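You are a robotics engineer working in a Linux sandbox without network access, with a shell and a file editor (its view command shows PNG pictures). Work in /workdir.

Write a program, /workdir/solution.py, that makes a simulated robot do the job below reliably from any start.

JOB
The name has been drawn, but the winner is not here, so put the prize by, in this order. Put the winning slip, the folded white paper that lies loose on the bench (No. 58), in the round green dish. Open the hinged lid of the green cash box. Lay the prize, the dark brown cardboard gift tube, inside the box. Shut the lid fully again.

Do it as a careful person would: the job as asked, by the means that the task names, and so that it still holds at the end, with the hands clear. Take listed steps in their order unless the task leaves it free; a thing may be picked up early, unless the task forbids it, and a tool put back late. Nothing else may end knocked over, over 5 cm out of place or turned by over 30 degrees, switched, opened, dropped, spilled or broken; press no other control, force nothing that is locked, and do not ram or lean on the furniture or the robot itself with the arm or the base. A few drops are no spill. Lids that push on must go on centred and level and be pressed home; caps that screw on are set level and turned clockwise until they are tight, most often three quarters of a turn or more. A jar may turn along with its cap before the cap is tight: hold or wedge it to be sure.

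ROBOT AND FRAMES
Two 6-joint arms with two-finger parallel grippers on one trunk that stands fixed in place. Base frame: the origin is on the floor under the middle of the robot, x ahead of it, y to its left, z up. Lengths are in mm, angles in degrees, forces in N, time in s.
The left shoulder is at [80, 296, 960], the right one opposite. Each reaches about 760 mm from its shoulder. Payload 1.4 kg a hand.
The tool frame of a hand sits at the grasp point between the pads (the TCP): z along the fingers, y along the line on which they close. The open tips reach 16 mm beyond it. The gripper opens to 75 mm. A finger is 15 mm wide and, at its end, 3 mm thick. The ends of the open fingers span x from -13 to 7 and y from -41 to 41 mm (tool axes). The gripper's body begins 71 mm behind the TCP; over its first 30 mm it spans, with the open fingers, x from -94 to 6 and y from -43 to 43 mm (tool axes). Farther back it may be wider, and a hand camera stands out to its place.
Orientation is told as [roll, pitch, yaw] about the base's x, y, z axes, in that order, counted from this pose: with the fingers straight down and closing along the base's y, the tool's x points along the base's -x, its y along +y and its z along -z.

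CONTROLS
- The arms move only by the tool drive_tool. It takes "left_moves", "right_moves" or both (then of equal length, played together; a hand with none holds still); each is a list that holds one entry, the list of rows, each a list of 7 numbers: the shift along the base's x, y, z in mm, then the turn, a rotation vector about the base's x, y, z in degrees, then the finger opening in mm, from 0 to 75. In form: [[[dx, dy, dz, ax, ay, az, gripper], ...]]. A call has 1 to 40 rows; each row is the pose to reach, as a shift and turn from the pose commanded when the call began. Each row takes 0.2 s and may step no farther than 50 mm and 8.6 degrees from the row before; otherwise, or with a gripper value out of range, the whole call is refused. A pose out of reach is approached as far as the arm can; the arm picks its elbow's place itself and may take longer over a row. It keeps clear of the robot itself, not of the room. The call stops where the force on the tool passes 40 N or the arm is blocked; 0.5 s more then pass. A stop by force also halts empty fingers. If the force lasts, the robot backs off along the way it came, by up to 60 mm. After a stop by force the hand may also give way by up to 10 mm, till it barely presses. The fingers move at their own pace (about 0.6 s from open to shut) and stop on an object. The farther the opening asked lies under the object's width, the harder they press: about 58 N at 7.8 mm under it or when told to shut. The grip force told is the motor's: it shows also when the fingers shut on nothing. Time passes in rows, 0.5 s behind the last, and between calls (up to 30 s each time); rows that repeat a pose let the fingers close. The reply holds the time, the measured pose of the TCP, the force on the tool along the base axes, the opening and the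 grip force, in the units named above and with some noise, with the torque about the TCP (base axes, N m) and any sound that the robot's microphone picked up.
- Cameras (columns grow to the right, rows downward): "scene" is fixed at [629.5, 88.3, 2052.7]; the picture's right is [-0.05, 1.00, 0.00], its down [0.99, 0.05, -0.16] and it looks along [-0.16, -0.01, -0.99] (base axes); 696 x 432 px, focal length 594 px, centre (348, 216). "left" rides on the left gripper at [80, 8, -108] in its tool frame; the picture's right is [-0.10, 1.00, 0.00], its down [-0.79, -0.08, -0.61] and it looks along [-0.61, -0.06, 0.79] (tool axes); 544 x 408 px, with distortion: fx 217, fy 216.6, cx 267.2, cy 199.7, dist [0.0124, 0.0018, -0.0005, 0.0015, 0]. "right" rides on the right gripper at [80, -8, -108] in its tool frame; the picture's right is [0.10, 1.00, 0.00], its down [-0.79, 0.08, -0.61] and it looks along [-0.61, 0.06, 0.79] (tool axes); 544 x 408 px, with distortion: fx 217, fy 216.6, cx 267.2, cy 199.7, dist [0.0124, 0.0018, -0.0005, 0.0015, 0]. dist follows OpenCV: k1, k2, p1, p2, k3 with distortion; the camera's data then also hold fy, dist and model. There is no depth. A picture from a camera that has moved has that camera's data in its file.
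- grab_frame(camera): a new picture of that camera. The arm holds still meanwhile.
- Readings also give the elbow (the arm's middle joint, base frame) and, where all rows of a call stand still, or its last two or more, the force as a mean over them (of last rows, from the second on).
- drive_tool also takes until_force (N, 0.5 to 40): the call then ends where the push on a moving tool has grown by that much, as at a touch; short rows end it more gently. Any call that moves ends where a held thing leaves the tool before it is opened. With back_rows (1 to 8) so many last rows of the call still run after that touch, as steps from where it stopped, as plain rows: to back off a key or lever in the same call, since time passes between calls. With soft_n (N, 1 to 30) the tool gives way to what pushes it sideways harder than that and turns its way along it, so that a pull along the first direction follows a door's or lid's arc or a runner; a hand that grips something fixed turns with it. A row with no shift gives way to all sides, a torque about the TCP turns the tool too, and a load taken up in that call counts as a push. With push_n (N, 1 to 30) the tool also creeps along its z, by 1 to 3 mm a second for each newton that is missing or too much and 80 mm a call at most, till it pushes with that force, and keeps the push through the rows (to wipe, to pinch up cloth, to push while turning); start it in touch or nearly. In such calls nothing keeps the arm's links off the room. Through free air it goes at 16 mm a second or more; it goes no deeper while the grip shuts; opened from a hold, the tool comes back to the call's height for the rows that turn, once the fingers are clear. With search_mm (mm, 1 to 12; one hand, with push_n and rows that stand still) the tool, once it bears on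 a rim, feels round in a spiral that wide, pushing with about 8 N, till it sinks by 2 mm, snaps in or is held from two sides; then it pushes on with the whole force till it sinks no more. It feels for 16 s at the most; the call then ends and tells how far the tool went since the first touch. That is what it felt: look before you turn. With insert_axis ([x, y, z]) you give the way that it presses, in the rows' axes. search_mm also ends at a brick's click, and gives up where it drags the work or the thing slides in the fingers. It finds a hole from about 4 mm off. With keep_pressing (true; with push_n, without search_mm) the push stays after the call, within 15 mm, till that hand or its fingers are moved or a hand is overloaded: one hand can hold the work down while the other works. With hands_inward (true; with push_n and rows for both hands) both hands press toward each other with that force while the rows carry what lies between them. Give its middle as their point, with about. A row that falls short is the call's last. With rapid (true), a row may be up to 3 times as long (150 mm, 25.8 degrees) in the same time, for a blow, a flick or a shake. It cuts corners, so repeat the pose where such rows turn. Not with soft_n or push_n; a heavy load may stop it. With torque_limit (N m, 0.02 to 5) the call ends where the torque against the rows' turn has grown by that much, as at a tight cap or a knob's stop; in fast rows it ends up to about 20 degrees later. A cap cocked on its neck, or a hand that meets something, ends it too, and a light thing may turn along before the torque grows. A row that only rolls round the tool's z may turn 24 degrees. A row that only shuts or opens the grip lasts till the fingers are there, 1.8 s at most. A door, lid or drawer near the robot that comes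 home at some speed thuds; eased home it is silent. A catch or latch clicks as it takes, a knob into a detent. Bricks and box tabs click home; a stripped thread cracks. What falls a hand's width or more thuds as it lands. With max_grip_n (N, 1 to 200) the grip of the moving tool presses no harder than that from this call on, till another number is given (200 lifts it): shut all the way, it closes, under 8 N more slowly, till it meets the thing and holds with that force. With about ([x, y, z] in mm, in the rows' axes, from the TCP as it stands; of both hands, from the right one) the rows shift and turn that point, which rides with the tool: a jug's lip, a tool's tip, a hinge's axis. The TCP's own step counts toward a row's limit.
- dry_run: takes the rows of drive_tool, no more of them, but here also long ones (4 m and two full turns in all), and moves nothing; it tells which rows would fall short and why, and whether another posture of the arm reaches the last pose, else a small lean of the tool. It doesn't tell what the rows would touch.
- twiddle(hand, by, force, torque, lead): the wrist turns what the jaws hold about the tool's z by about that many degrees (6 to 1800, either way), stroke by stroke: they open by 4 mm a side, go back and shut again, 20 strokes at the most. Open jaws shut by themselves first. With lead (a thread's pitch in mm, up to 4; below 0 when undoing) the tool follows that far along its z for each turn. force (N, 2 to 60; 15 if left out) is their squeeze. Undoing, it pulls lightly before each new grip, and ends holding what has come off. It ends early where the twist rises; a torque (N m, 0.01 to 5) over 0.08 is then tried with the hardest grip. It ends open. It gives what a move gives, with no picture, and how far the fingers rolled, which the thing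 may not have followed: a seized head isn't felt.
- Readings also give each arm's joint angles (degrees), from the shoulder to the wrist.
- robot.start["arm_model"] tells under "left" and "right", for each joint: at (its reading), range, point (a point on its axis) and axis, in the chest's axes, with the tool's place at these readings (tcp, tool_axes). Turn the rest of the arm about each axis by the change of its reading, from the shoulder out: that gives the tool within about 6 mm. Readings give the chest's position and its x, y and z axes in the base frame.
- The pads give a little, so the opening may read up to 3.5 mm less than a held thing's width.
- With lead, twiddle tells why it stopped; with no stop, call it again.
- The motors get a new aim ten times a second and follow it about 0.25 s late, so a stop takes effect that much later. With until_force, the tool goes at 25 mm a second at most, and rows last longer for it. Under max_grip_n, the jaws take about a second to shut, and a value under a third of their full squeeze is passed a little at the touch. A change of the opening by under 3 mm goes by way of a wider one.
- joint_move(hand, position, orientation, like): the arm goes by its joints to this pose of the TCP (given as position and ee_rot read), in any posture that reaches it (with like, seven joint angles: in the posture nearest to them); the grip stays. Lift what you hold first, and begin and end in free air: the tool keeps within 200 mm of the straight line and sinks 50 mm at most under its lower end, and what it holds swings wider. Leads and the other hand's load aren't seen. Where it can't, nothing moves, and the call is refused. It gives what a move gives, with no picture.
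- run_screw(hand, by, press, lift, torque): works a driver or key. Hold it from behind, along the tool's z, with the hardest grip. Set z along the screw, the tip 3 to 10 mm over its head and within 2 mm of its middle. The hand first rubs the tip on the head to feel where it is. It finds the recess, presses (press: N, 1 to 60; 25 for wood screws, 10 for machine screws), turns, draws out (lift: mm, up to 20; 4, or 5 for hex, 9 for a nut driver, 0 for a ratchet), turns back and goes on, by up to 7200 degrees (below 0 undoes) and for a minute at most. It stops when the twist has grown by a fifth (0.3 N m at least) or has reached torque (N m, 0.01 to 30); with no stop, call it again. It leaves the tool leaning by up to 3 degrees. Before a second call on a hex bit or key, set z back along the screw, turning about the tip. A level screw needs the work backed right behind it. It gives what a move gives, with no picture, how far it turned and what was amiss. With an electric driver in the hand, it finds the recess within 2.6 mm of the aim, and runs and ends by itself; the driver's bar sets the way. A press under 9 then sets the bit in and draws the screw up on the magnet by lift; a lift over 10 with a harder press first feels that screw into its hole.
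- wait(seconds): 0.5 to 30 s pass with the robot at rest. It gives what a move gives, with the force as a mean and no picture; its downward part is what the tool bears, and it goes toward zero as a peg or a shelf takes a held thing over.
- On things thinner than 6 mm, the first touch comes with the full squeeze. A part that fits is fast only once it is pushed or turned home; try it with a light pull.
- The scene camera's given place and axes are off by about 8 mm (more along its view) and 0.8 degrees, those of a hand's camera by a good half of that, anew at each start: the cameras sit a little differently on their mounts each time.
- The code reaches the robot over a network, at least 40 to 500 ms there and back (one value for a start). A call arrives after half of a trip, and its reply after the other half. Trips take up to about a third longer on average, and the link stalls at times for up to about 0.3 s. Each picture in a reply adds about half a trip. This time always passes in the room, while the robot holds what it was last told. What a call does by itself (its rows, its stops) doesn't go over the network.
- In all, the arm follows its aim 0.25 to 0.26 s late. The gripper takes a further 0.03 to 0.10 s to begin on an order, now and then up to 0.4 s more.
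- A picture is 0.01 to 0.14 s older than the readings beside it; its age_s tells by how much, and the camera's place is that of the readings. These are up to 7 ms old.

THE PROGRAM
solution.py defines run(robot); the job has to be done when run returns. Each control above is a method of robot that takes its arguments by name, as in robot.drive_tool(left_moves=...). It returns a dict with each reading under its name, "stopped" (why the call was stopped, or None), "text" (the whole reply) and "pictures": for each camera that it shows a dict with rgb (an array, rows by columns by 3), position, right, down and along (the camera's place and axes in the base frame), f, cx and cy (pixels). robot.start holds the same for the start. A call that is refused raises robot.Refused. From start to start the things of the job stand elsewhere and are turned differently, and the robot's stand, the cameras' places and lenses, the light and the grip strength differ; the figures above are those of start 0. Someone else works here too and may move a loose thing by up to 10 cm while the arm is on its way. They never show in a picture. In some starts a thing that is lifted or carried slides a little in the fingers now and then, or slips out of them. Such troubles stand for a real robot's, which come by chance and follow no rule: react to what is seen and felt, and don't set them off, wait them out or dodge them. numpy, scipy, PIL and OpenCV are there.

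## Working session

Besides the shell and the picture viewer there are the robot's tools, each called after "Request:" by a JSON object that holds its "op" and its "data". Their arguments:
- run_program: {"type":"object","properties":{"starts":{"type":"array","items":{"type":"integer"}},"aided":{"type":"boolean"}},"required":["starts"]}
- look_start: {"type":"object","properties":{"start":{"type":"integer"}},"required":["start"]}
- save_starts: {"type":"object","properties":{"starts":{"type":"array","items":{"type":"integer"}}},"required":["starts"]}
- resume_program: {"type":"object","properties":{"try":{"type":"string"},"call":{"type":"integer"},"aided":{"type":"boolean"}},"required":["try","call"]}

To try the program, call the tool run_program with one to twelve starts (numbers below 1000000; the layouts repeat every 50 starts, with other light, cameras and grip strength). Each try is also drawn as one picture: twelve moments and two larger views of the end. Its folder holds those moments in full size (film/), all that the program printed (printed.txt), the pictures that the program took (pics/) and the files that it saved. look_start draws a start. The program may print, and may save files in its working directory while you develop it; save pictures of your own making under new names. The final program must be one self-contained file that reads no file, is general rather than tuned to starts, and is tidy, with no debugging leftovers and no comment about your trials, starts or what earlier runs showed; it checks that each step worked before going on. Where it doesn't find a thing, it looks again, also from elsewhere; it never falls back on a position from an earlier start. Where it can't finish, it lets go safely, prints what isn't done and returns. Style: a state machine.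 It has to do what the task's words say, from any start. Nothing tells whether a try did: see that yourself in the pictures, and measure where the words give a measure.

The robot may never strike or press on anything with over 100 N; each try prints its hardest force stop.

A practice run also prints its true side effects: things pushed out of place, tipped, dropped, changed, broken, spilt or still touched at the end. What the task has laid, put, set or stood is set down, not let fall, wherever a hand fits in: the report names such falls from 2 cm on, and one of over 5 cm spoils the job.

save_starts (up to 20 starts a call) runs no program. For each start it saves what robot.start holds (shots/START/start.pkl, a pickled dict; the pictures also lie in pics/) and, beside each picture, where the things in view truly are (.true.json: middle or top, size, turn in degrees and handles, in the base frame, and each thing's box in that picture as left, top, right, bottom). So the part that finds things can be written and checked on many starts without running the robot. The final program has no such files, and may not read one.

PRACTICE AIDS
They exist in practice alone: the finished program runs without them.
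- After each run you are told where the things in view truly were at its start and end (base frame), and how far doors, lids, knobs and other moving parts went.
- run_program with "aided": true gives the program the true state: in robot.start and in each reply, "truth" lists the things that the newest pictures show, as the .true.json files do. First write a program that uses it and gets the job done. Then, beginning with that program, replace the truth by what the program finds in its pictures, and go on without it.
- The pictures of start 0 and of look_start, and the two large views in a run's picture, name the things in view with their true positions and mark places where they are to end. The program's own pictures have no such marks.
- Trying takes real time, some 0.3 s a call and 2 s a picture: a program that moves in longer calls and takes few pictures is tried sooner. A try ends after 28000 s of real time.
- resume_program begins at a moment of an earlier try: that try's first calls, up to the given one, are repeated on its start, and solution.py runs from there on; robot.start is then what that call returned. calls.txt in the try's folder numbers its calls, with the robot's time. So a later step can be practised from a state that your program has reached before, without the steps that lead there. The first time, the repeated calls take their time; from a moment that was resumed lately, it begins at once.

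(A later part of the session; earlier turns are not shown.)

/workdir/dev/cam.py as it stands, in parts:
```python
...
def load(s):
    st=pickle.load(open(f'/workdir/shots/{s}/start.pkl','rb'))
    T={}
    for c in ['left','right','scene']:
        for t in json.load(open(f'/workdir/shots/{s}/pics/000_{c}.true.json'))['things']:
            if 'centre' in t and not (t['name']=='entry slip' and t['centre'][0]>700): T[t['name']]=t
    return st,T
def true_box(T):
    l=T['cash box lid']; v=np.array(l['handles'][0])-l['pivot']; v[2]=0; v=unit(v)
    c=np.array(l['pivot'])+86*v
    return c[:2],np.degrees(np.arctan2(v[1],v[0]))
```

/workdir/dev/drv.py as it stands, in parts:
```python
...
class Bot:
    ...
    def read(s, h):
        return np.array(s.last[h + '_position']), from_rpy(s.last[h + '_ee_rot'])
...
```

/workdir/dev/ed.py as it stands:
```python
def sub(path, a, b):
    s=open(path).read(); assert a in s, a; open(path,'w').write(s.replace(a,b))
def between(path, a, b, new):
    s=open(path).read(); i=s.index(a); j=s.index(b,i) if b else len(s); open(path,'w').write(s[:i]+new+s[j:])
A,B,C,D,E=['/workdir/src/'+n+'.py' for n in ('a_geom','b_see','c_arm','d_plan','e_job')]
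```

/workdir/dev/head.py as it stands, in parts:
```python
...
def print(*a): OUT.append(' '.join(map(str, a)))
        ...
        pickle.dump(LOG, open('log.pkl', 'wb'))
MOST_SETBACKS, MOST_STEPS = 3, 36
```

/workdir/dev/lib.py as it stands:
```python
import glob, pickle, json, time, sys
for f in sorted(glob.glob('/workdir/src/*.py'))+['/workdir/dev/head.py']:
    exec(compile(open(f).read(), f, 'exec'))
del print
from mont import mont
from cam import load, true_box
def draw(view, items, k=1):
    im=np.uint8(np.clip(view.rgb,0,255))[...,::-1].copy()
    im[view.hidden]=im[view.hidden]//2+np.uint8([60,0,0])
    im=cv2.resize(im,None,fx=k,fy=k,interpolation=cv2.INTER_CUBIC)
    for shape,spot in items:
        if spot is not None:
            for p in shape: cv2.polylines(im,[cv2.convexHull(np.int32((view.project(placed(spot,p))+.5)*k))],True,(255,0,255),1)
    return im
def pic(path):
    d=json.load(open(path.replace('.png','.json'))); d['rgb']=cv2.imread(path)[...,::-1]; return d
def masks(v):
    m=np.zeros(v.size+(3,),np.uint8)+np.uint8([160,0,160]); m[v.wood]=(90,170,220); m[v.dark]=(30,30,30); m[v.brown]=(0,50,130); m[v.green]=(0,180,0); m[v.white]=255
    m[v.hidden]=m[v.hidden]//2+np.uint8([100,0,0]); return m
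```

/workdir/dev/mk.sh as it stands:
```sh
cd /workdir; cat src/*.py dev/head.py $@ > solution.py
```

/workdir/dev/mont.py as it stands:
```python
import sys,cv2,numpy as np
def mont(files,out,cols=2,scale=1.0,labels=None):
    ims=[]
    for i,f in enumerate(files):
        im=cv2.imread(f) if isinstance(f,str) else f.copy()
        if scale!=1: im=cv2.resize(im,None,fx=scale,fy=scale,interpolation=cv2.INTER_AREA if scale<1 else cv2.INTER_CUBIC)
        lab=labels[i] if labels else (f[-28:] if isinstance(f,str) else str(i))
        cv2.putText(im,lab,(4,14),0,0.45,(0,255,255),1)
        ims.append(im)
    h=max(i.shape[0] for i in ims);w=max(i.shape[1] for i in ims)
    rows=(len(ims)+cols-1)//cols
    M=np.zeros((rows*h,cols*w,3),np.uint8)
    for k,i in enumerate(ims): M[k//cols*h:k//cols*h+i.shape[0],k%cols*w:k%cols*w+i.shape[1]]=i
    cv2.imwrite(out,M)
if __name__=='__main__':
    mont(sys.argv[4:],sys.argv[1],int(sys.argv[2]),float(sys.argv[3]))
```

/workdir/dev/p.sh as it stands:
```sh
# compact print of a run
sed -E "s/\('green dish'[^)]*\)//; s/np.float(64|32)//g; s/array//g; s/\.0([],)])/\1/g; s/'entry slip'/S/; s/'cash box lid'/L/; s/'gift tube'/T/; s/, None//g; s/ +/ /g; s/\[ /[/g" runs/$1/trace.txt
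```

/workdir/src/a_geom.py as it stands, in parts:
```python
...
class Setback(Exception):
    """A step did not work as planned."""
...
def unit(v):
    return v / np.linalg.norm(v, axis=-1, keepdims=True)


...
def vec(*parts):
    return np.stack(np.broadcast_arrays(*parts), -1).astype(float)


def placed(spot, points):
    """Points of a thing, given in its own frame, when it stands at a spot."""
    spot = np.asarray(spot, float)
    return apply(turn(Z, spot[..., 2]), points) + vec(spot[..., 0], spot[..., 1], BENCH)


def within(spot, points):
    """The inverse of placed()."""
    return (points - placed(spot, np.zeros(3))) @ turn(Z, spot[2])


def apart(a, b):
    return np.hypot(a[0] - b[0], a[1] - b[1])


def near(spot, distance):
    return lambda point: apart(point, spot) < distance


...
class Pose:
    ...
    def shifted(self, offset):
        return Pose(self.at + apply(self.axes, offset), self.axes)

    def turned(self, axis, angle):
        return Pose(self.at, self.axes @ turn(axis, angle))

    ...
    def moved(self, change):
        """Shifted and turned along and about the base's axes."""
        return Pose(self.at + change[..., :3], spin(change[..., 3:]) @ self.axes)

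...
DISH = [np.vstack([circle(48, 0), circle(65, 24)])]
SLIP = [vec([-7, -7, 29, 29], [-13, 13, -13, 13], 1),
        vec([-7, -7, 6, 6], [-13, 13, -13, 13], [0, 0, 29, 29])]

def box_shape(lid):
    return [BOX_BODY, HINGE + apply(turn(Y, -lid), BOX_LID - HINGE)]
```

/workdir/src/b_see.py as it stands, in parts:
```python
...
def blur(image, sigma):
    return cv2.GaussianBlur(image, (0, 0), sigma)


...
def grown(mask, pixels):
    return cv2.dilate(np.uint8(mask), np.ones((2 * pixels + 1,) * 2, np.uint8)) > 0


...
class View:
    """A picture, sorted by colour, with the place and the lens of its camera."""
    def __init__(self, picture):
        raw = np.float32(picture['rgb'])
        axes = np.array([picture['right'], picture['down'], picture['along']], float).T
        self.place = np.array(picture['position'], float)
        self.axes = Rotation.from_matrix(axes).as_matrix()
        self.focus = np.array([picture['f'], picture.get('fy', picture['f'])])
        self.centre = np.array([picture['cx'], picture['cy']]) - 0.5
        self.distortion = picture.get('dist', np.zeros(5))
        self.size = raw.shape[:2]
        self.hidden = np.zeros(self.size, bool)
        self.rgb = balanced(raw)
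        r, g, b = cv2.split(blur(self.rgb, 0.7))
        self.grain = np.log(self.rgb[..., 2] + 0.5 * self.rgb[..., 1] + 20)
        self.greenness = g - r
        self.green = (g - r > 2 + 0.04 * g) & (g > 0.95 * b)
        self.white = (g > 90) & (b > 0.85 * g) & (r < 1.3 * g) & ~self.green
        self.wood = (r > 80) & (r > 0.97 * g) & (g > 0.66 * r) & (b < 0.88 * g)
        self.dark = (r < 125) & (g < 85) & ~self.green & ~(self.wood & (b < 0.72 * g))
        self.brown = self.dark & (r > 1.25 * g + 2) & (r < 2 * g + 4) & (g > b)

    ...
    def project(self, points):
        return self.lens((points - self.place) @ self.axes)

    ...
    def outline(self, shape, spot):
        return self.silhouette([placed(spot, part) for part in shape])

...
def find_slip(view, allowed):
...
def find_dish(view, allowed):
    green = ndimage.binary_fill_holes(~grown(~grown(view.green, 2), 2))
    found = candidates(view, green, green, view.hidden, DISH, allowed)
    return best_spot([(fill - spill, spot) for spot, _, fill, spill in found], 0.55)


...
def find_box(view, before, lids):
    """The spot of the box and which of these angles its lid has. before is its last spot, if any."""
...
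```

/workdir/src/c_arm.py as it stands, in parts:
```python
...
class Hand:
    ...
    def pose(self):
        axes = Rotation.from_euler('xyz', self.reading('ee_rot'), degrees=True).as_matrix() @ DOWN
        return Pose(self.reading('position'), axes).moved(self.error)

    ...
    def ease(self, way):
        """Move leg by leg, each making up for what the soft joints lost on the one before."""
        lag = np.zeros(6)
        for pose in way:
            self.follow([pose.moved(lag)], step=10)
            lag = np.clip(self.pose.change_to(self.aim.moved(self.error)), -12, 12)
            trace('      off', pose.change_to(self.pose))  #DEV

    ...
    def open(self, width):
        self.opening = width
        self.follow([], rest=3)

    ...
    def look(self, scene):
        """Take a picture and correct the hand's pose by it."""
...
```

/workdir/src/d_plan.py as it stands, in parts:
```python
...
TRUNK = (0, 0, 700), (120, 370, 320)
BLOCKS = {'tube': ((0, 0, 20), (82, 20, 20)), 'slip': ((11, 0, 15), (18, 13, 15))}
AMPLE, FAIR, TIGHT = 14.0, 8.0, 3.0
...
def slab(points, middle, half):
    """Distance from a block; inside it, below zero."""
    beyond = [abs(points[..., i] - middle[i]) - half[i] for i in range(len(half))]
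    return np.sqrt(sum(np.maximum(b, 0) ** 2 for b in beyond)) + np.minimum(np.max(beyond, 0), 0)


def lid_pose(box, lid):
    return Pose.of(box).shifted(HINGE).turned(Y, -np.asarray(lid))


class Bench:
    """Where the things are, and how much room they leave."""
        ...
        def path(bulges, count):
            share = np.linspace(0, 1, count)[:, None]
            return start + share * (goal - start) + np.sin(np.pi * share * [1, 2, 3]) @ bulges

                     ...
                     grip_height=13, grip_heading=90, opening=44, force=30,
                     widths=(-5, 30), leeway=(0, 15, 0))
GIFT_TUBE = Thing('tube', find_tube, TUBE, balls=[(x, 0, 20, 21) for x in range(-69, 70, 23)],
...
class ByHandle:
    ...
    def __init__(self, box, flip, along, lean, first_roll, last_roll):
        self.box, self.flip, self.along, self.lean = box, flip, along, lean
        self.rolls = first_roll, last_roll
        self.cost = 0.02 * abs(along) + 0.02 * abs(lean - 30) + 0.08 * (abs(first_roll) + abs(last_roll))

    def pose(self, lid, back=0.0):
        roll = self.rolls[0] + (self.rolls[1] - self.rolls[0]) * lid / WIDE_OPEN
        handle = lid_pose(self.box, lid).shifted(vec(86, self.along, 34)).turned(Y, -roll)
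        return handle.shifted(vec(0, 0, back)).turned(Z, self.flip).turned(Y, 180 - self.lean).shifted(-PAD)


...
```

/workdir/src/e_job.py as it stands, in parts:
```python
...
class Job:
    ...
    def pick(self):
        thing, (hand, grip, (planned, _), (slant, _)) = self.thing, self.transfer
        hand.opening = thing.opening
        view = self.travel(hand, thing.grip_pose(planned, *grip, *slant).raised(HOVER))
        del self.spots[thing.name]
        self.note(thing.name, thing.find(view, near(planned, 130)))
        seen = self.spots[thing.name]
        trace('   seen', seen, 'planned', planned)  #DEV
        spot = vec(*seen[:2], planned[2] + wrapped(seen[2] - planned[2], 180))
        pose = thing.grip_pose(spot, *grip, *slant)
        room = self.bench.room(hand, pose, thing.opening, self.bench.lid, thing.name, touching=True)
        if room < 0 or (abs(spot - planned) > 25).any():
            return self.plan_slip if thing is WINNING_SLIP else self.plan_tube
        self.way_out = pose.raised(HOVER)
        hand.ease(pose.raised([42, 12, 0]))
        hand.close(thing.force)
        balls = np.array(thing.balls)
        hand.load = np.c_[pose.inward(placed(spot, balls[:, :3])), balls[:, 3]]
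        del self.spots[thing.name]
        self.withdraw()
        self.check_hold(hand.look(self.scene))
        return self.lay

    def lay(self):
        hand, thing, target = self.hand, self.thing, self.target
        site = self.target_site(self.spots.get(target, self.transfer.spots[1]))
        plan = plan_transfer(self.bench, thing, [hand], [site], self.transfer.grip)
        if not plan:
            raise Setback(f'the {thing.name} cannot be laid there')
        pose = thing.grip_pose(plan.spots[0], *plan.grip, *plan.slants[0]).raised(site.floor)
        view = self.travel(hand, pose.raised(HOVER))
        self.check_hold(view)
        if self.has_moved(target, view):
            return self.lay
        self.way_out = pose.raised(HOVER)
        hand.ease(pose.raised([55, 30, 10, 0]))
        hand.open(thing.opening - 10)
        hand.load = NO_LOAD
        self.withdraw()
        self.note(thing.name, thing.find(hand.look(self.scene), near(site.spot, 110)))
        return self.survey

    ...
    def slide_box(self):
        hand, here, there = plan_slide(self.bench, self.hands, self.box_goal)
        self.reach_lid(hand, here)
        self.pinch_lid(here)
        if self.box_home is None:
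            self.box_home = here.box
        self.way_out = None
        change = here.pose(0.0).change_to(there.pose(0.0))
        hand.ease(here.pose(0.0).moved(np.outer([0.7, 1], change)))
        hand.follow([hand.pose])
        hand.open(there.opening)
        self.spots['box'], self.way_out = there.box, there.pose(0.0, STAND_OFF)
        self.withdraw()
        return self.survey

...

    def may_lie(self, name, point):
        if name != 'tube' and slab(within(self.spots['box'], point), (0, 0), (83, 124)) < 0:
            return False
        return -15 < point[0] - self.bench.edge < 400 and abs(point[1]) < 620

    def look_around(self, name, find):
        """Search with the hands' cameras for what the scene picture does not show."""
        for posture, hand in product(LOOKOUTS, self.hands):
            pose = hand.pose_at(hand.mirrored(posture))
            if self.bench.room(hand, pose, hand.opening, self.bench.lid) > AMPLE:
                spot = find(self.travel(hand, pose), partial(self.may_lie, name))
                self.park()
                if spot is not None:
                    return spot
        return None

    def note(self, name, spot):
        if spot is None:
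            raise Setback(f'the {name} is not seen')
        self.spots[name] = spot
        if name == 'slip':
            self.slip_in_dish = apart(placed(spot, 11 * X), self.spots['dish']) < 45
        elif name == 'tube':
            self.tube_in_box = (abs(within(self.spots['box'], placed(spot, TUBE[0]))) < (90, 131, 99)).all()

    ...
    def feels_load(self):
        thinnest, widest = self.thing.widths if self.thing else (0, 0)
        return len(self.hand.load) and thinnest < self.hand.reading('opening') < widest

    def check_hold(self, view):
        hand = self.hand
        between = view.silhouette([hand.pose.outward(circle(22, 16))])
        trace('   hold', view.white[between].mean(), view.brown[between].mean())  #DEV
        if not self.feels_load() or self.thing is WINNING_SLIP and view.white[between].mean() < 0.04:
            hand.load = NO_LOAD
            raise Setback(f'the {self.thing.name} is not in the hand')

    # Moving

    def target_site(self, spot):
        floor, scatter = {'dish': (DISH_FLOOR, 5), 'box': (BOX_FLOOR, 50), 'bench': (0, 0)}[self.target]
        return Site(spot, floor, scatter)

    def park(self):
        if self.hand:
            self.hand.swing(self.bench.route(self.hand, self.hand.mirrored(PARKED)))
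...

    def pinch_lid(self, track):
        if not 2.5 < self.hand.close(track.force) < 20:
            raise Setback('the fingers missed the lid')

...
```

View /workdir/dev/m1.png

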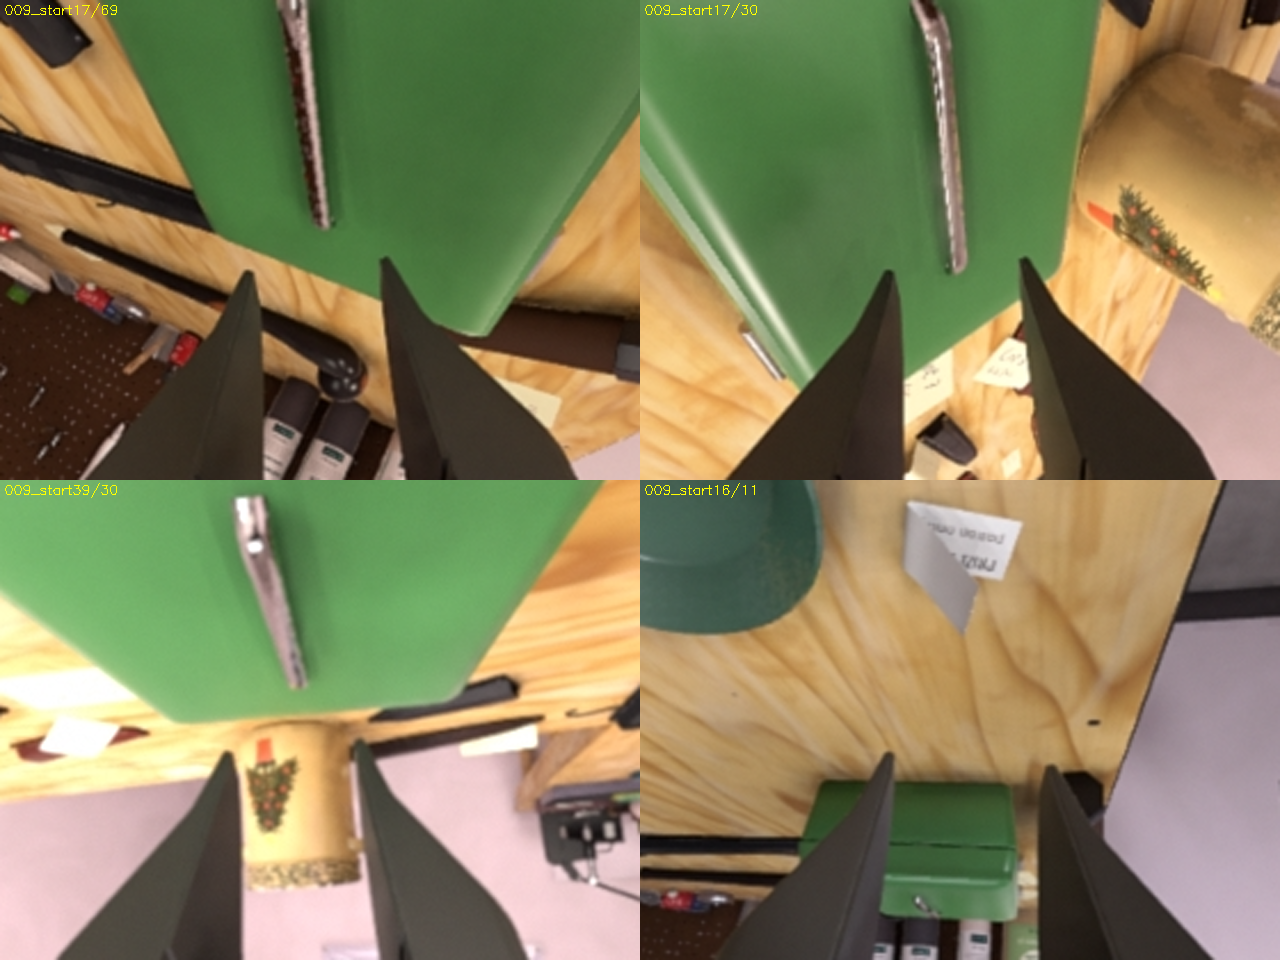

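```bash
cd /workdir && cat > /tmp/e.py <<'EOF'
import sys; sys.path.insert(0,'/workdir/dev')
from ed import *
between(A,'SLIP = [','\n\ndef box_shape','''SLIP = [vec([-12, -12, 26, 26], [-13, 13, -13, 13], 1),
        vec([-12, -12, 13, 13], [-13, 13, -13, 13], [1, 1, 29, 29])]
''')
sub(D,"'slip': ((11, 0, 15), (18, 13, 15))","'slip': ((7, 0, 15), (19, 13, 15))")
sub(E,'placed(spot, 11 * X)','placed(spot, 7 * X)')
EOF
python /tmp/e.py; cat > dev/t18.py <<'EOF'
import lib; from lib import *
lib.trace=lambda *a:0
L=[]
for s in range(50):
    st,T=load(s); v=View(st['pictures']['scene']); 
    d=find_dish(v,near(T['green dish']['centre'],50)); sl=find_slip(v,near(T['entry slip']['centre'],50))
    r,g,b=cv2.split(blur(v.rgb,.7)); m=v.outline(SLIP,sl)&v.white; o=~grown(~v.outline(DISH,d),3); n=o&v.white
    q=lambda x:np.percentile(x,[10,50,90]).round() if len(x) else ''
    if s%2==0 or n.sum()>60: print(s,'slip',round(sl[2]),m.sum(),q(g[m]),q((r-g)[m]),'| gloss',n.sum(),q(g[n]),q((r-g)[n]))
    u,w=v.project(placed(d,np.zeros(3))).astype(int); c=lambda im:cv2.getRectSubPix(im,(100,100),(float(u),float(w)))
    L.append(np.vstack([c(draw(v,[])),c(masks(v))]))
mont(L,'dev/m1.png',13,1,[str(s) for s in range(50)])
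EOF
python dev/t18.py
```

```text
0 slip 160 290 [188. 194. 241.] [ 5.  8. 19.] | gloss 51 [182. 188. 191.] [-10. -10.  -9.]
1 slip 162 187 [191. 206. 246.] [ 5. 10. 20.] | gloss 167 [199. 209. 213.] [-10.  -9.  -9.]
2 slip 159 314 [193. 207. 245.] [ 3.  8. 18.] | gloss 109 [200. 209. 270.] [-11. -10.  -9.]
4 slip 161 148 [195. 204. 253.] [ 4.  8. 18.] | gloss 63 [194. 200. 204.] [-10. -10.  -9.]
6 slip -24 285 [184. 203. 236.] [ 6.  8. 19.] | gloss 186 [200. 210. 215.] [-10.  -9.  -8.]
7 slip -19 252 [206. 212. 240.] [ 3. 10. 17.] | gloss 358 [188. 210. 219.] [-9. -7. -6.]
8 slip 160 299 [192. 210. 245.] [ 6. 11. 20.] | gloss 193 [215. 221. 224.] [-10. -10.  -9.]
10 slip 159 307 [196. 204. 246.] [ 4. 11. 21.] | gloss 96 [193. 202. 270.] [-10.  -9.   2.]
11 slip 160 316 [176. 197. 220.] [ 5.  8. 15.] | gloss 141 [189. 200. 206.] [-10.  -9.  -7.]
12 slip 164 187 [184. 199. 251.] [ 6.  9. 19.] | gloss 107 [187. 197. 271.] [-9. -8. -1.]
14 slip 160 290 [199. 206. 263.] [ 3. 10. 21.] | gloss 0  
15 slip 158 243 [177. 200. 234.] [ 6. 11. 21.] | gloss 151 [191. 205. 260.] [-9. -8. -3.]
16 slip 159 180 [189. 205. 247.] [ 5.  8. 20.] | gloss 55 [196. 199. 236.] [-17.  -9.  -8.]
18 slip 162 250 [181. 193. 200.] [2. 4. 4.] | gloss 512 [168. 194. 200.] [-6.  4.  4.]
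20 slip 160 207 [204. 219. 252.] [ 6. 10. 19.] | gloss 74 [214. 225. 270.] [-11. -10.   2.]
21 slip -16 166 [194. 205. 241.] [ 7. 11. 21.] | gloss 131 [204. 211. 215.] [-10.  -9.  -8.]
22 slip -20 249 [199. 220. 253.] [ 3.  7. 17.] | gloss 5 [214. 232. 242.] [-11.  -9.  -8.]
23 slip -20 273 [195. 215. 246.] [ 2.  8. 17.] | gloss 369 [201. 219. 226.] [-10.  -9.  -8.]
24 slip -20 152 [203. 218. 255.] [ 4. 10. 21.] | gloss 9 [202. 204. 206.] [-10. -10.  -9.]
25 slip -18 275 [196. 207. 238.] [ 4.  7. 16.] | gloss 139 [192. 202. 242.] [-10.  -9.   4.]
26 slip -23 239 [196. 200. 216.] [11. 13. 19.] | gloss 238 [166. 187. 194.] [-8. -6. -5.]
28 slip 163 216 [176. 196. 218.] [ 8. 11. 19.] | gloss 83 [178. 188. 195.] [-9. -8. -7.]
29 slip 161 243 [185. 201. 224.] [ 6.  8. 16.] | gloss 136 [189. 204. 272.] [-9. -8.  5.]
30 slip 158 295 [200. 210. 244.] [ 4.  9. 17.] | gloss 274 [200. 209. 213.] [-10.  -9.  -8.]
32 slip 157 204 [198. 208. 261.] [ 6. 11. 22.] | gloss 35 [198. 279. 326.] [-11.  -2.   5.]
34 slip 162 310 [203. 214. 245.] [3. 4. 6.] | gloss 26 [218. 220. 221.] [-10.  -7.   1.]
35 slip 163 224 [186. 200. 239.] [ 6.  9. 18.] | gloss 86 [204. 209. 211.] [-10. -10.  -9.]
36 slip -23 136 [190. 195. 219.] [ 4.  7. 13.] | gloss 0  
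37 slip 161 212 [190. 207. 246.] [ 0.  8. 17.] | gloss 129 [181. 196. 208.] [-10.  -9.  -8.]
38 slip -21 266 [192. 205. 250.] [ 5. 10. 18.] | gloss 42 [186. 193. 201.] [-10.  -9.  -9.]
40 slip 161 319 [194. 209. 247.] [ 5.  9. 19.] | gloss 156 [197. 205. 210.] [-10. -10.  -9.]
42 slip 157 117 [190. 201. 241.] [ 6. 11. 21.] | gloss 0  
43 slip 161 167 [198. 206. 235.] [ 7. 13. 21.] | gloss 87 [195. 207. 234.] [-10.  -9.  -8.]
44 slip 160 253 [189. 210. 255.] [ 2.  7. 17.] | gloss 57 [199. 246. 308.] [-10.  -8.   6.]
46 slip -20 267 [187. 204. 249.] [ 4.  8. 17.] | gloss 38 [238. 287. 306.] [-9.  0.  6.]
47 slip -23 235 [183. 195. 229.] [ 5.  7. 10.] | gloss 85 [186. 191. 196.] [-10.  -9.  -8.]
48 slip 158 297 [177. 194. 224.] [ 6. 11. 19.] | gloss 187 [172. 185. 262.] [-9. -7.  0.]
49 slip 162 244 [173. 192. 225.] [ 6.  9. 20.] | gloss 84 [177. 187. 190.] [-9. -8. -7.]
```

View /workdir/dev/m1.png

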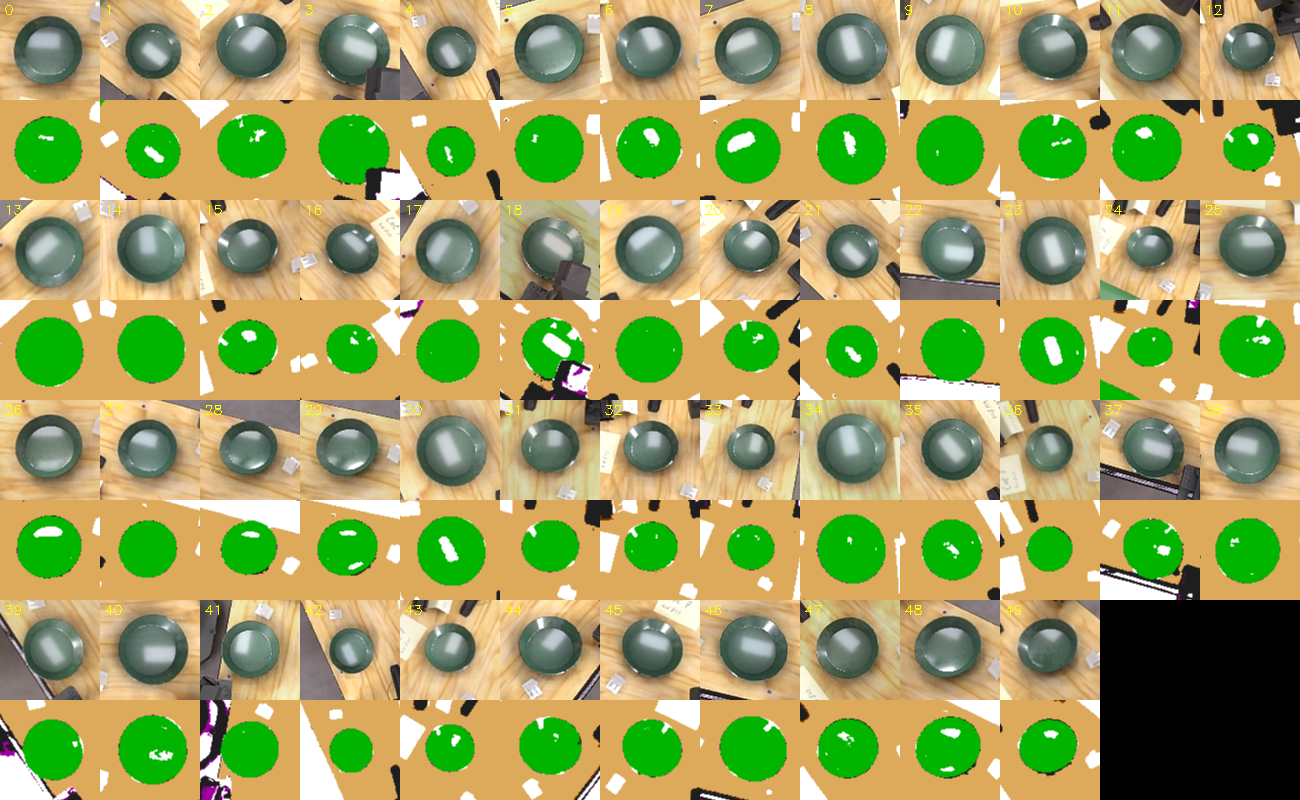

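```bash
cd /workdir && cat > /tmp/e.py <<'EOF'
import sys; sys.path.insert(0,'/workdir/dev')
from ed import *
sub(B if 'self.white =' in open(B).read() else A,"(r < 1.3 * g) & ~self.green","(r < 1.3 * g) & (r > g - 4)")
sub(D,'''        handle = lid_pose(self.box, lid).shifted(vec(86, self.along, 34)).turned(Y, -roll)
''','''        # A rolled hand aims past the handle, so that its lower finger meets it first.
        aim = vec(86 + 0.2 * roll, self.along, 34 + 0.06 * abs(roll))
        handle = lid_pose(self.box, lid).shifted(aim).turned(Y, -roll)
''')
sub(D,"0.08 * (abs(first_roll) + abs(last_roll))","0.004 * (first_roll ** 2 + last_roll ** 2)")
sub(E,'''    def pinch_lid(self, track):
''','''    def pinch_lid(self, track):
        self.hand.open(track.opening - 20)
''')
sub(E,'''        hand.ease(here.pose(0.0).moved(''','''        change[:3] += BOX_DRAG * unit(change[:3])
        hand.ease(here.pose(0.0).moved(''')
sub(E,'MOST_SETBACKS, MOST','BOX_DRAG = 13.0\nMOST_SETBACKS, MOST')
sub(D,'widths=(-5, 30)','widths=(0.6, 30)')
between(E,'    def check_hold(self, view):','    # Moving','''    def check_hold(self):
        if not self.feels_load():
            raise Setback(f'the {self.thing.name} is not in the hand')

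''')
sub(E,'self.check_hold(hand.look(self.scene))','self.check_hold()')
sub(E,'self.check_hold(view)','self.check_hold()')
sub(E,"self.note(thing.name, thing.find(view, near(planned, 130)))","self.note(thing.name, thing.find(view, partial(self.may_lie, thing.name, around=planned)))")
sub(E,'''        self.note(thing.name, thing.find(hand.look(self.scene), near(site.spot, 110)))
''','''        spot = thing.find(hand.look(self.scene), partial(self.may_lie, thing.name, around=site.spot))
        if spot is not None:
            self.note(thing.name, spot)
''')
between(E,'    def may_lie','    def look_around','''    def may_lie(self, name, point, around=None):
        """Whether a thing can lie at this point: on the bench and within a hand's view around a spot."""
        if around is not None and apart(point, around) > 130:
            return False
        if name != 'tube' and slab(within(self.spots['box'], point), (0, 0), (83, 124)) < 0:
            return False
        if name == 'slip' and not self.thing and apart(point, self.spots['dish']) < 60:
            return False
        return 5 < point[0] - self.bench.edge < 400 and abs(point[1]) < 620

''')
EOF
python /tmp/e.py; sh dev/mk.sh; python - <<'EOF'
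import sys; sys.path.insert(0,'/workdir/dev')
import lib; from lib import *
lib.trace=lambda *a:0
R=[]
for s in range(50):
    st,T=load(s); v=View(st['pictures']['scene']); c,a=true_box(T); b,_=find_box(v,None,[0]); off=b[:2]-c; e=Bench(v).edge-off[0]
    R.append([s,e]+[T[n]['centre'][0]-e for n in('entry slip','gift tube','green dish','cash box')])
R=np.array(R); print(R.min(0),R.max(0)); print(np.sort(R[:,3])[:8])
EOF
```

```text
Traceback (most recent call last):
  File "<stdin>", line 7, in <module>
KeyError: 'cash box'
```

Request:
{"op": "run_program", "data": {"starts": [16,17,2], "aided": true}}

```text
start 16: the program ran to its end; ended at 318 s after 127 calls; force stops 0; side effects: cash box was pushed out of place; picture: runs/010_start16/film.png
truly, at the start (base frame, mm): entry slip middle [482.0, -80.0, 918.0], its own corners [[458.0, -85.0, 910.0], [470.0, -90.0, 939.0], [479.0, -65.0, 939.0], [467.0, -61.0, 910.0]], 61% lying open; green dish middle [576.0, -132.0, 922.0], turned -88.0 degrees; cash box lid middle [561.0, 260.0, 986.0], turned to -0.0 degrees (shut 0.0, open 105.0); gift tube middle [421.0, 204.0, 930.0], turned 96.0 degrees; cash box middle [559.0, 260.0, 936.0], turned 87.0 degrees; narrow sheath middle [555.0, -354.0, 919.0], turned -99.0 degrees; yellow note middle [646.0, -324.0, 919.0], its own corners [[611.0, -278.0, 910.0], [620.0, -377.0, 910.0], [681.0, -372.0, 910.0], [672.0, -272.0, 910.0]], 94% lying open; yellow note middle [500.0, 550.0, 910.0], its own corners [[454.0, 595.0, 910.0], [472.0, 492.0, 910.0], [547.0, 505.0, 910.0], [528.0, 608.0, 910.0]], 100% lying open; short sheath middle [703.0, -349.0, 918.0], turned 99.0 degrees; yellow note middle [696.0, -176.0, 910.0], its own corners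 [[668.0, -118.0, 910.0], [650.0, -221.0, 910.0], [724.0, -234.0, 910.0], [743.0, -131.0, 911.0]], 100% lying open; curved sheath middle [524.0, -630.0, 926.0], turned -79.0 degrees
truly, at the end (base frame, mm): entry slip middle [577.0, -126.0, 924.0], its own corners [[563.0, -102.0, 915.0], [564.0, -136.0, 949.0], [589.0, -129.0, 949.0], [589.0, -101.0, 914.0]], 66% lying open; green dish middle [576.0, -132.0, 922.0], turned -88.0 degrees; cash box lid middle [463.0, 257.0, 986.0], turned to -0.0 degrees (shut 0.0, open 105.0); cash box middle [461.0, 257.0, 936.0], turned 85.0 degrees; yellow note middle [500.0, 550.0, 910.0], its own corners [[454.0, 595.0, 910.0], [472.0, 492.0, 910.0], [547.0, 505.0, 910.0], [528.0, 608.0, 910.0]], 100% lying open; narrow sheath middle [555.0, -354.0, 919.0], turned -99.0 degrees; curved sheath middle [524.0, -630.0, 926.0], turned -79.0 degrees; yellow note middle [500.0, 700.0, 910.0], its own corners [[484.0, 761.0, 910.0], [446.0, 668.0, 910.0], [517.0, 639.0, 910.0], [554.0, 732.0, 910.0]], 100% lying open
truly, parts that move: cash box lid turns from 0 (shut) to 105 (open) degrees: -0 at the start, -0 to 105 on the way, -0 at the end
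Setback in open_lid: the left arm stopped short: stopped in row 37 (left hand): the held thing left the tool; the commanded pose is now the measured one
Setback in open_lid: the left arm stopped short: stopped in row 13 (left hand): the held thing left the tool; the commanded pose is now the measured one
Setback in open_lid: the left arm stopped short: stopped in row 21 (left hand): the held thing left the tool; the commanded pose is now the measured one
Done: the slip is in the dish and the tube is shut in the box.

start 17: the program ran to its end; ended at 467 s after 171 calls; force stops 0; side effects: cash box was pushed out of place; picture: runs/010_start17/film.png
truly, at the start (base frame, mm): entry slip middle [432.0, 20.0, 918.0], its own corners [[408.0, 15.0, 910.0], [420.0, 10.0, 939.0], [429.0, 35.0, 939.0], [417.0, 39.0, 910.0]], 61% lying open; green dish middle [446.0, -81.0, 922.0], turned -95.0 degrees; cash box lid middle [670.0, 212.0, 986.0], turned to -0.0 degrees (shut 0.0, open 105.0); gift tube middle [491.0, 440.0, 930.0], turned -155.0 degrees; narrow sheath middle [505.0, -254.0, 919.0], turned -99.0 degrees; yellow note middle [596.0, -224.0, 919.0], its own corners [[561.0, -178.0, 910.0], [570.0, -277.0, 910.0], [631.0, -272.0, 910.0], [622.0, -172.0, 910.0]], 94% lying open; curved sheath middle [474.0, -530.0, 926.0], turned -79.0 degrees; short sheath middle [653.0, -249.0, 918.0], turned 99.0 degrees; cash box middle [668.0, 212.0, 936.0], turned 85.0 degrees; yellow note middle [646.0, -76.0, 910.0], its own corners [[618.0, -18.0, 910.0], [600.0, -121.0, 910.0], [674.0, -134.0, 910.0], [693.0, -31.0, 911.0]], 100% lying open; russet sheath middle [645.0, -484.0, 919.0], turned -90.0 degrees; yellow note middle [450.0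, 650.0, 910.0], its own corners [[404.0, 695.0, 910.0], [422.0, 592.0, 910.0], [497.0, 605.0, 910.0], [478.0, 708.0, 910.0]], 100% lying open
truly, at the end (base frame, mm): entry slip middle [429.0, -69.0, 924.0], its own corners [[404.0, -62.0, 915.0], [425.0, -85.0, 950.0], [438.0, -62.0, 950.0], [422.0, -43.0, 915.0]], 62% lying open; green dish middle [446.0, -81.0, 922.0], turned -95.0 degrees; cash box lid middle [322.0, 162.0, 1044.0], turned to 105.0 degrees (shut 0.0, open 105.0); gift tube middle [447.0, 140.0, 934.0], turned 106.0 degrees; cash box top [449.0, 133.0, 914.0], turned 77.0 degrees; curved sheath middle [474.0, -530.0, 926.0], turned -79.0 degrees; yellow note middle [450.0, 650.0, 910.0], its own corners [[404.0, 695.0, 910.0], [422.0, 592.0, 910.0], [497.0, 605.0, 910.0], [478.0, 708.0, 910.0]], 100% lying open; narrow sheath middle [505.0, -254.0, 919.0], turned -99.0 degrees; cash box middle [449.0, 133.0, 936.0], turned 77.0 degrees
truly, parts that move: cash box lid turns from 0 (shut) to 105 (open) degrees: -0 at the start, -0 to 105 on the way, 105 at the end
Not done: the lid has not been shut over the tube.

start 2: the program ran to its end; ended at 184 s after 73 calls; force stops 0; side effects: none; picture: runs/010_start2/film.png
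truly, at the start (base frame, mm): entry slip middle [432.0, -30.0, 918.0], its own corners [[408.0, -35.0, 910.0], [420.0, -40.0, 939.0], [429.0, -15.0, 939.0], [417.0, -11.0, 910.0]], 61% lying open; green dish middle [510.0, -120.0, 922.0], turned -90.0 degrees; cash box lid middle [486.0, 133.0, 986.0], turned to -0.0 degrees (shut 0.0, open 105.0); gift tube middle [494.0, 336.0, 930.0], turned 175.0 degrees; narrow sheath middle [505.0, -304.0, 919.0], turned -99.0 degrees; yellow note middle [450.0, 600.0, 910.0], its own corners [[404.0, 645.0, 910.0], [422.0, 542.0, 910.0], [497.0, 555.0, 910.0], [478.0, 658.0, 910.0]], 100% lying open; yellow note middle [596.0, -274.0, 919.0], its own corners [[561.0, -228.0, 910.0], [570.0, -327.0, 910.0], [631.0, -322.0, 910.0], [622.0, -222.0, 910.0]], 94% lying open; cash box middle [486.0, 135.0, 936.0], turned -5.0 degrees; short sheath middle [653.0, -299.0, 918.0], turned 99.0 degrees; yellow note middle [646.0, -126.0, 910.0], its own corners [[618.0, -68.0, 910.0], [600.0, -171.0, 910.0], [674.0, -184.0, 910.0], [693.0, -81.0, 911.0]], 100% lying open; curved sheath middle [474.0, -580.0, 926.0], turned -79.0 degrees; russet sheath middle [645.0, -534.0, 919.0], turned -90.0 degrees
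truly, at the end (base frame, mm): entry slip middle [510.0, -108.0, 923.0], its own corners [[493.0, -87.0, 914.0], [497.0, -112.0, 949.0], [523.0, -108.0, 949.0], [519.0, -83.0, 914.0]], 60% lying open; green dish middle [510.0, -120.0, 922.0], turned -90.0 degrees; cash box lid middle [484.0, 136.0, 986.0], turned to -0.0 degrees (shut 0.0, open 105.0); curved sheath middle [474.0, -580.0, 926.0], turned -79.0 degrees; narrow sheath middle [505.0, -304.0, 919.0], turned -99.0 degrees
truly, parts that move: cash box lid turns from 0 (shut) to 105 (open) degrees: -0 at the start, -0 to 105 on the way, -0 at the end
Done: the slip is in the dish and the tube is shut in the box.
```

```bash
cd /workdir && cat > dev/q.sh <<'EOF'
# q.sh RUN STATEREGEX : lines of these states only, compact
sh dev/p.sh $1 | awk -v pat="$2" '/^STATE/{f=($2 ~ pat)} f' | grep -vE "rated|lid fits|route| off| again|grab scene" | awk '/ plan /{n++; if(n>1) next} !/ plan /{n=0} 1' | sed -E 's/\(S, \[[^]]*\]\) //; s/ t [0-9.]+ rows/ n/' | cut -c1-170
EOF
sh dev/q.sh 010_start16 'open_lid|shut_lid' | head -70; sh dev/p.sh 010_start17 | grep -E "STATE|spots" | grep -v survey | cut -c1-50 | tr '\n' ' '
```

```text
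STATE open_lid
 plan ['left', 'ByHandle', -90] [-0.5 -18. 24.7 -23.4] 8.4 14.0
 46 l n 33 aim [536. 263. 1048.] err [-0.3 4.1 2.4] [-0.2 -0.6 0.4] F [-3. 1. -1.] open 35.5 0.0 slack 8 
 47 grab left (L, -0, [473, 264, 964]) (T, [487, 67, 930], 163)
 match [-7.7 6.3 -1.7 0.8 0.6 0.9] agreement 0.9 10951
 49 l n 4 aim [544. 263. 1030.] err [-1.3 1.7 6. ] [-0.5 -0.2 0.2] F [-2. 0. 0.] open 35.5 0.1 slack 11 
 50 l n 4 aim [553. 261. 1008.] err [-0.5 0.8 7.9] [-0.9 -0.6 0.3] F [0. -0. 2.] open 35.5 0.0 slack 15 
 51 l n 2 aim [555. 262. 999.] err [-0.5 1.7 15.7] [1. -1.7 0.2] F [6. -4. 8.] open 35.5 0.1 slack 17 
 52 l n 3 aim [555. 262. 999.] err [-3.8 1.4 12.1] [0.8 -0.7 0.2] F [-8. 3. -2.] open 20.8 0.0 slack 16 
 53 l n 4 aim [555. 262. 999.] err [-7.7 2. 9.8] [0.6 0.2 0.5] F [-5. 0. 1.] open 7.6 53.4 slack 15 
 54 l n 37 aim [404. 268. 1035.] err [1.9 0.1 4.6] [-0.7 -1. -0.2] F [1. -0. -1.] open 0.0 41.5 slack 12 stopped in row 37 (left hand): the held thing left the tool; the 
Setback in open_lid: the left arm stopped short: stopped in row 37 (left hand): the held thing left the tool; the commanded pose is now the measured one
STATE open_lid
 plan ['left', 'ByHandle', -90] [-2.2 -13. 20.3 -29.4] 8.0 14.0
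 58 l n 32 aim [496. 258. 1049.] err [1.5 -3. 8.7] [-0.8 -1.5 -0.4] F [-0. -0. 2.] open 35.9 0.1 slack 7 
 59 grab left (L, -0, [430, 262, 964]) (T, [487, 67, 930], 163)
 match [-8.4 3.9 -1.4 0.8 0.7 0.6] agreement 0.88 8744
 61 l n 4 aim [503. 257. 1031.] err [-1.4 -2. 8.9] [-0.7 -1.1 -0.2] F [0. -1. 2.] open 35.9 0.1 slack 11 
 62 l n 4 aim [510. 259. 1006.] err [-1.4 -2.2 8.3] [-0.8 -0.8 -0. ] F [1. -1. 1.] open 35.9 0.1 slack 14 
 63 l n 2 aim [513. 259. 999.] err [-2.9 -2.3 15. ] [-0.8 -1.2 0. ] F [-1. -1. 4.] open 35.9 0.1 slack 15 
 64 l n 3 aim [513. 259. 999.] err [-5. -1.2 11.6] [-0.3 -0.6 0.1] F [-1. -1. 4.] open 16.3 0.1 slack 15 
 65 l n 4 aim [513. 259. 999.] err [-7.2 -1. 10.2] [-0.3 -0.1 0.3] F [-1. -1. 3.] open 7.4 54.4 slack 15 
 66 l n 37 aim [361. 266. 1034.] err [111.2 -9. 12.9] [1.7 38.6 -0.5] F [1. -0. 0.] open 0.1 41.4 slack 36 stopped in row 13 (left hand): the held thing left the tool; th
Setback in open_lid: the left arm stopped short: stopped in row 13 (left hand): the held thing left the tool; the commanded pose is now the measured one
STATE open_lid
 plan ['left', 'ByHandle', -90] [-31.4 -14.8 20.6 -27. ] 7.9 14.0
 70 l n 30 aim [474. 226. 1049.] err [-0.9 3.1 3.4] [0.2 -0.6 0.4] F [-1. 1. -1.] open 36.7 0.1 slack 7 
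 71 grab left (L, -0, [412, 261, 964]) (T, [487, 67, 930], 163)
 match [-7.4 6. -1.6 1. 0.5 0.9] agreement 0.88 9497
 73 l n 3 aim [481. 225. 1031.] err [0.3 1.9 7.7] [-0.2 -0.9 0.6] F [-0. -0. 1.] open 36.7 0.0 slack 10 
 74 l n 4 aim [487. 223. 1007.] err [-0.2 0.6 7.4] [0. -0.9 0.3] F [0. 0. 1.] open 36.7 0.0 slack 14 
 75 l n 2 aim [490. 224. 1000.] err [-2.3 0.3 13.8] [0.3 -1. 0.2] F [-1. -0. 5.] open 36.7 0.4 slack 15 
 76 l n 3 aim [490. 224. 1000.] err [-3.6 0.7 10.6] [0.2 -0.2 0.3] F [-1. 0. 4.] open 16.3 0.2 slack 14 
 77 l n 4 aim [490. 224. 1000.] err [-5.4 0.9 9.1] [0.3 0. 0.9] F [0. -2. 6.] open 8.0 54.2 slack 14 
 78 l n 37 aim [340. 238. 1034.] err [78.1 -7.8 23.8] [1.8 26.7 -0.7] F [-2. 0. -2.] open 0.0 41.5 slack 43 stopped in row 21 (left hand): the held thing left the tool; t
Setback in open_lid: the left arm stopped short: stopped in row 21 (left hand): the held thing left the tool; the commanded pose is now the measured one
STATE open_lid
 plan ['left', 'ByHandle', 90] [31.4 -15.3 20.9 -27. ] 7.8 14.0
 82 l n 18 aim [463. 292. 1049.] err [-0.5 2.4 1.8] [0.3 -0.6 0.3] F [-3. -0. -2.] open 35.9 0.1 slack 8 
 83 grab left (L, -0, [393, 262, 964]) (T, [487, 67, 930], 163)
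 match [-6.6 6.2 -2.7 1. 1.2 1.3] agreement 0.97 8307
 85 l n 3 aim [470. 291. 1030.] err [-0.2 1.1 5.7] [0.1 -0.9 0.3] F [0. 1. 2.] open 35.9 0.0 slack 12 
 86 l n 4 aim [476. 289. 1009.] err [-0.3 1.9 6.6] [0. -0.8 0.3] F [-4. 0. 1.] open 35.9 0.1 slack 15 
 87 l n 2 aim [479. 288. 1001.] err [-1.8 2.9 14.6] [-0.3 -1. 0.2] F [-0. 2. 4.] open 35.9 0.1 slack 15 
 88 l n 3 aim [479. 288. 1001.] err [-2.5 2.2 11.3] [-0.3 -0.9 0.4] F [-1. 2. 6.] open 15.8 0.6 slack 16 
 89 l n 4 aim [479. 288. 1001.] err [-4.8 2.3 9.9] [-0.3 -0.3 0.3] F [-3. 2. 3.] open 7.6 53.6 slack 16 
 90 l n 37 aim [330. 312. 1034.] err [3.3 0.5 21.1] [1.7 -3.8 -0.9] F [2. 2. 5.] open 7.5 53.9 slack 9 
 91 l n 3 aim [330. 312. 1034.] err [0.9 -0.9 7.4] [0.3 -1.5 -0.7] F [0. 0. 1.] open 35.6 0.7 slack 7 
 92 l n 5 aim [286. 318. 1044.] err [0.7 -1.2 -3.8] [-0.4 0.4 -0.1] F [2. -2. -2.] open 35.3 0.0 slack 9 
STATE shut_lid
 plan ['left', 'ByHandle', -90] [-31.8 -12.1 18.6 -30.3] 7.5 14.0
114 l n 35 aim [259. 245. 1046.] err [0.5 -1.2 1.3] [-0.6 0.3 0.5] F [-1. -0. 2.] open 35.8 0.1 slack 13 
115 grab left (L, 105, [375, 264, 964]) (T, [457, 270, 934], 109)
117 l n 3 aim [278. 244. 1041.] err [-0.1 -1.5 2.6] [-0. 0. 0.2] F [-2. -2. 1.] open 35.8 0.0 slack 10 
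118 l n 3 aim [294. 244. 1034.] err [-1.4 -0.8 6. ] [-0.6 -0.6 0.5] F [-4. -1. 3.] open 35.8 0.1 slack 8 
119 l n 3 aim [303. 242. 1028.] err [-0.3 -0.1 9. ] [-1.1 -1.4 1. ] F [-3. -2. 3.] open 35.8 0.9 slack 7 
120 l n 3 aim [303. 242. 1028.] err [-0. -0.7 13.6] [-1.7 -2.3 0.9] F [-3. 1. 2.] open 16.8 1.0 slack 7 
121 l n 4 aim [303. 242. 1028.] err [0.6 -0.8 17.4] [-2.1 -3. 0.8] F [-4. -2. 4.] open 7.7 54.0 slack 7 
122 l n 37 aim [452. 228. 1007.] err [-7.1 1.7 2.8] [0.2 0.5 1. ] F [-5. 2. -1.] open 7.7 54.2 slack 15 ['heard: click']
123 l n 3 aim [452. 228. 1007.] err [-3. 0.6 5.6] [0.2 -0.8 1. ] F [0. 0. 0.] open 35.4 0.1 slack 16 
124 l n 3 aim [454. 228. 1003.] err [-2.9 0.6 9.4] [0.7 -0.7 0.1] F [-0. 0. 5.] open 35.4 0.1 slack 14 
125 l n 5 aim [441. 229. 1046.] err [1.2 2. -1.6] [1. 0.3 -0. ] F [-1. 1. -3.] open 35.4 0.2 slack 5 
STATE get_ready  spots {'box': ([658. , 224.1, -5. ]), 'dish': ([4 STATE plan_slip STATE pick STATE lay  spots {'box': ([658., 224., -5.]), 'dish': ([436. STATE plan_tube STATE slide_box  spots {'box': ([586.4, 229.2, -3.9]), 'dish': ([4 STATE plan_tube STATE slide_box  spots {'box': ([560.7, 231.4, -3.8]), 'dish': ([4 STATE plan_tube STATE open_lid  spots {'box': ([511. , 231.2, -4.7]), 'dish': ([4 STATE plan_tube STATE open_lid  spots {'box': ([497.3, 220.8, -7.4]), 'dish': ([4 STATE plan_tube STATE open_lid  spots {'box': ([503.5, 172.7, 0.1]), 'dish': ([43 STATE plan_tube STATE open_lid  spots {'box': ([492.4, 163.8, -2.6]), 'dish': ([4 STATE plan_tube STATE open_lid  spots {'box': ([483.4, 157.3, -4.9]), 'dish': ([4 STATE plan_tube STATE open_lid  spots {'box': ([443.5, 140.3, -8.8]), 'dish': ([4 STATE plan_tube STATE open_lid  spots {'box': ([439.2, 144.2, -12.6]), 'dish': ([ STATE plan_tube STATE pick STATE lay 
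```

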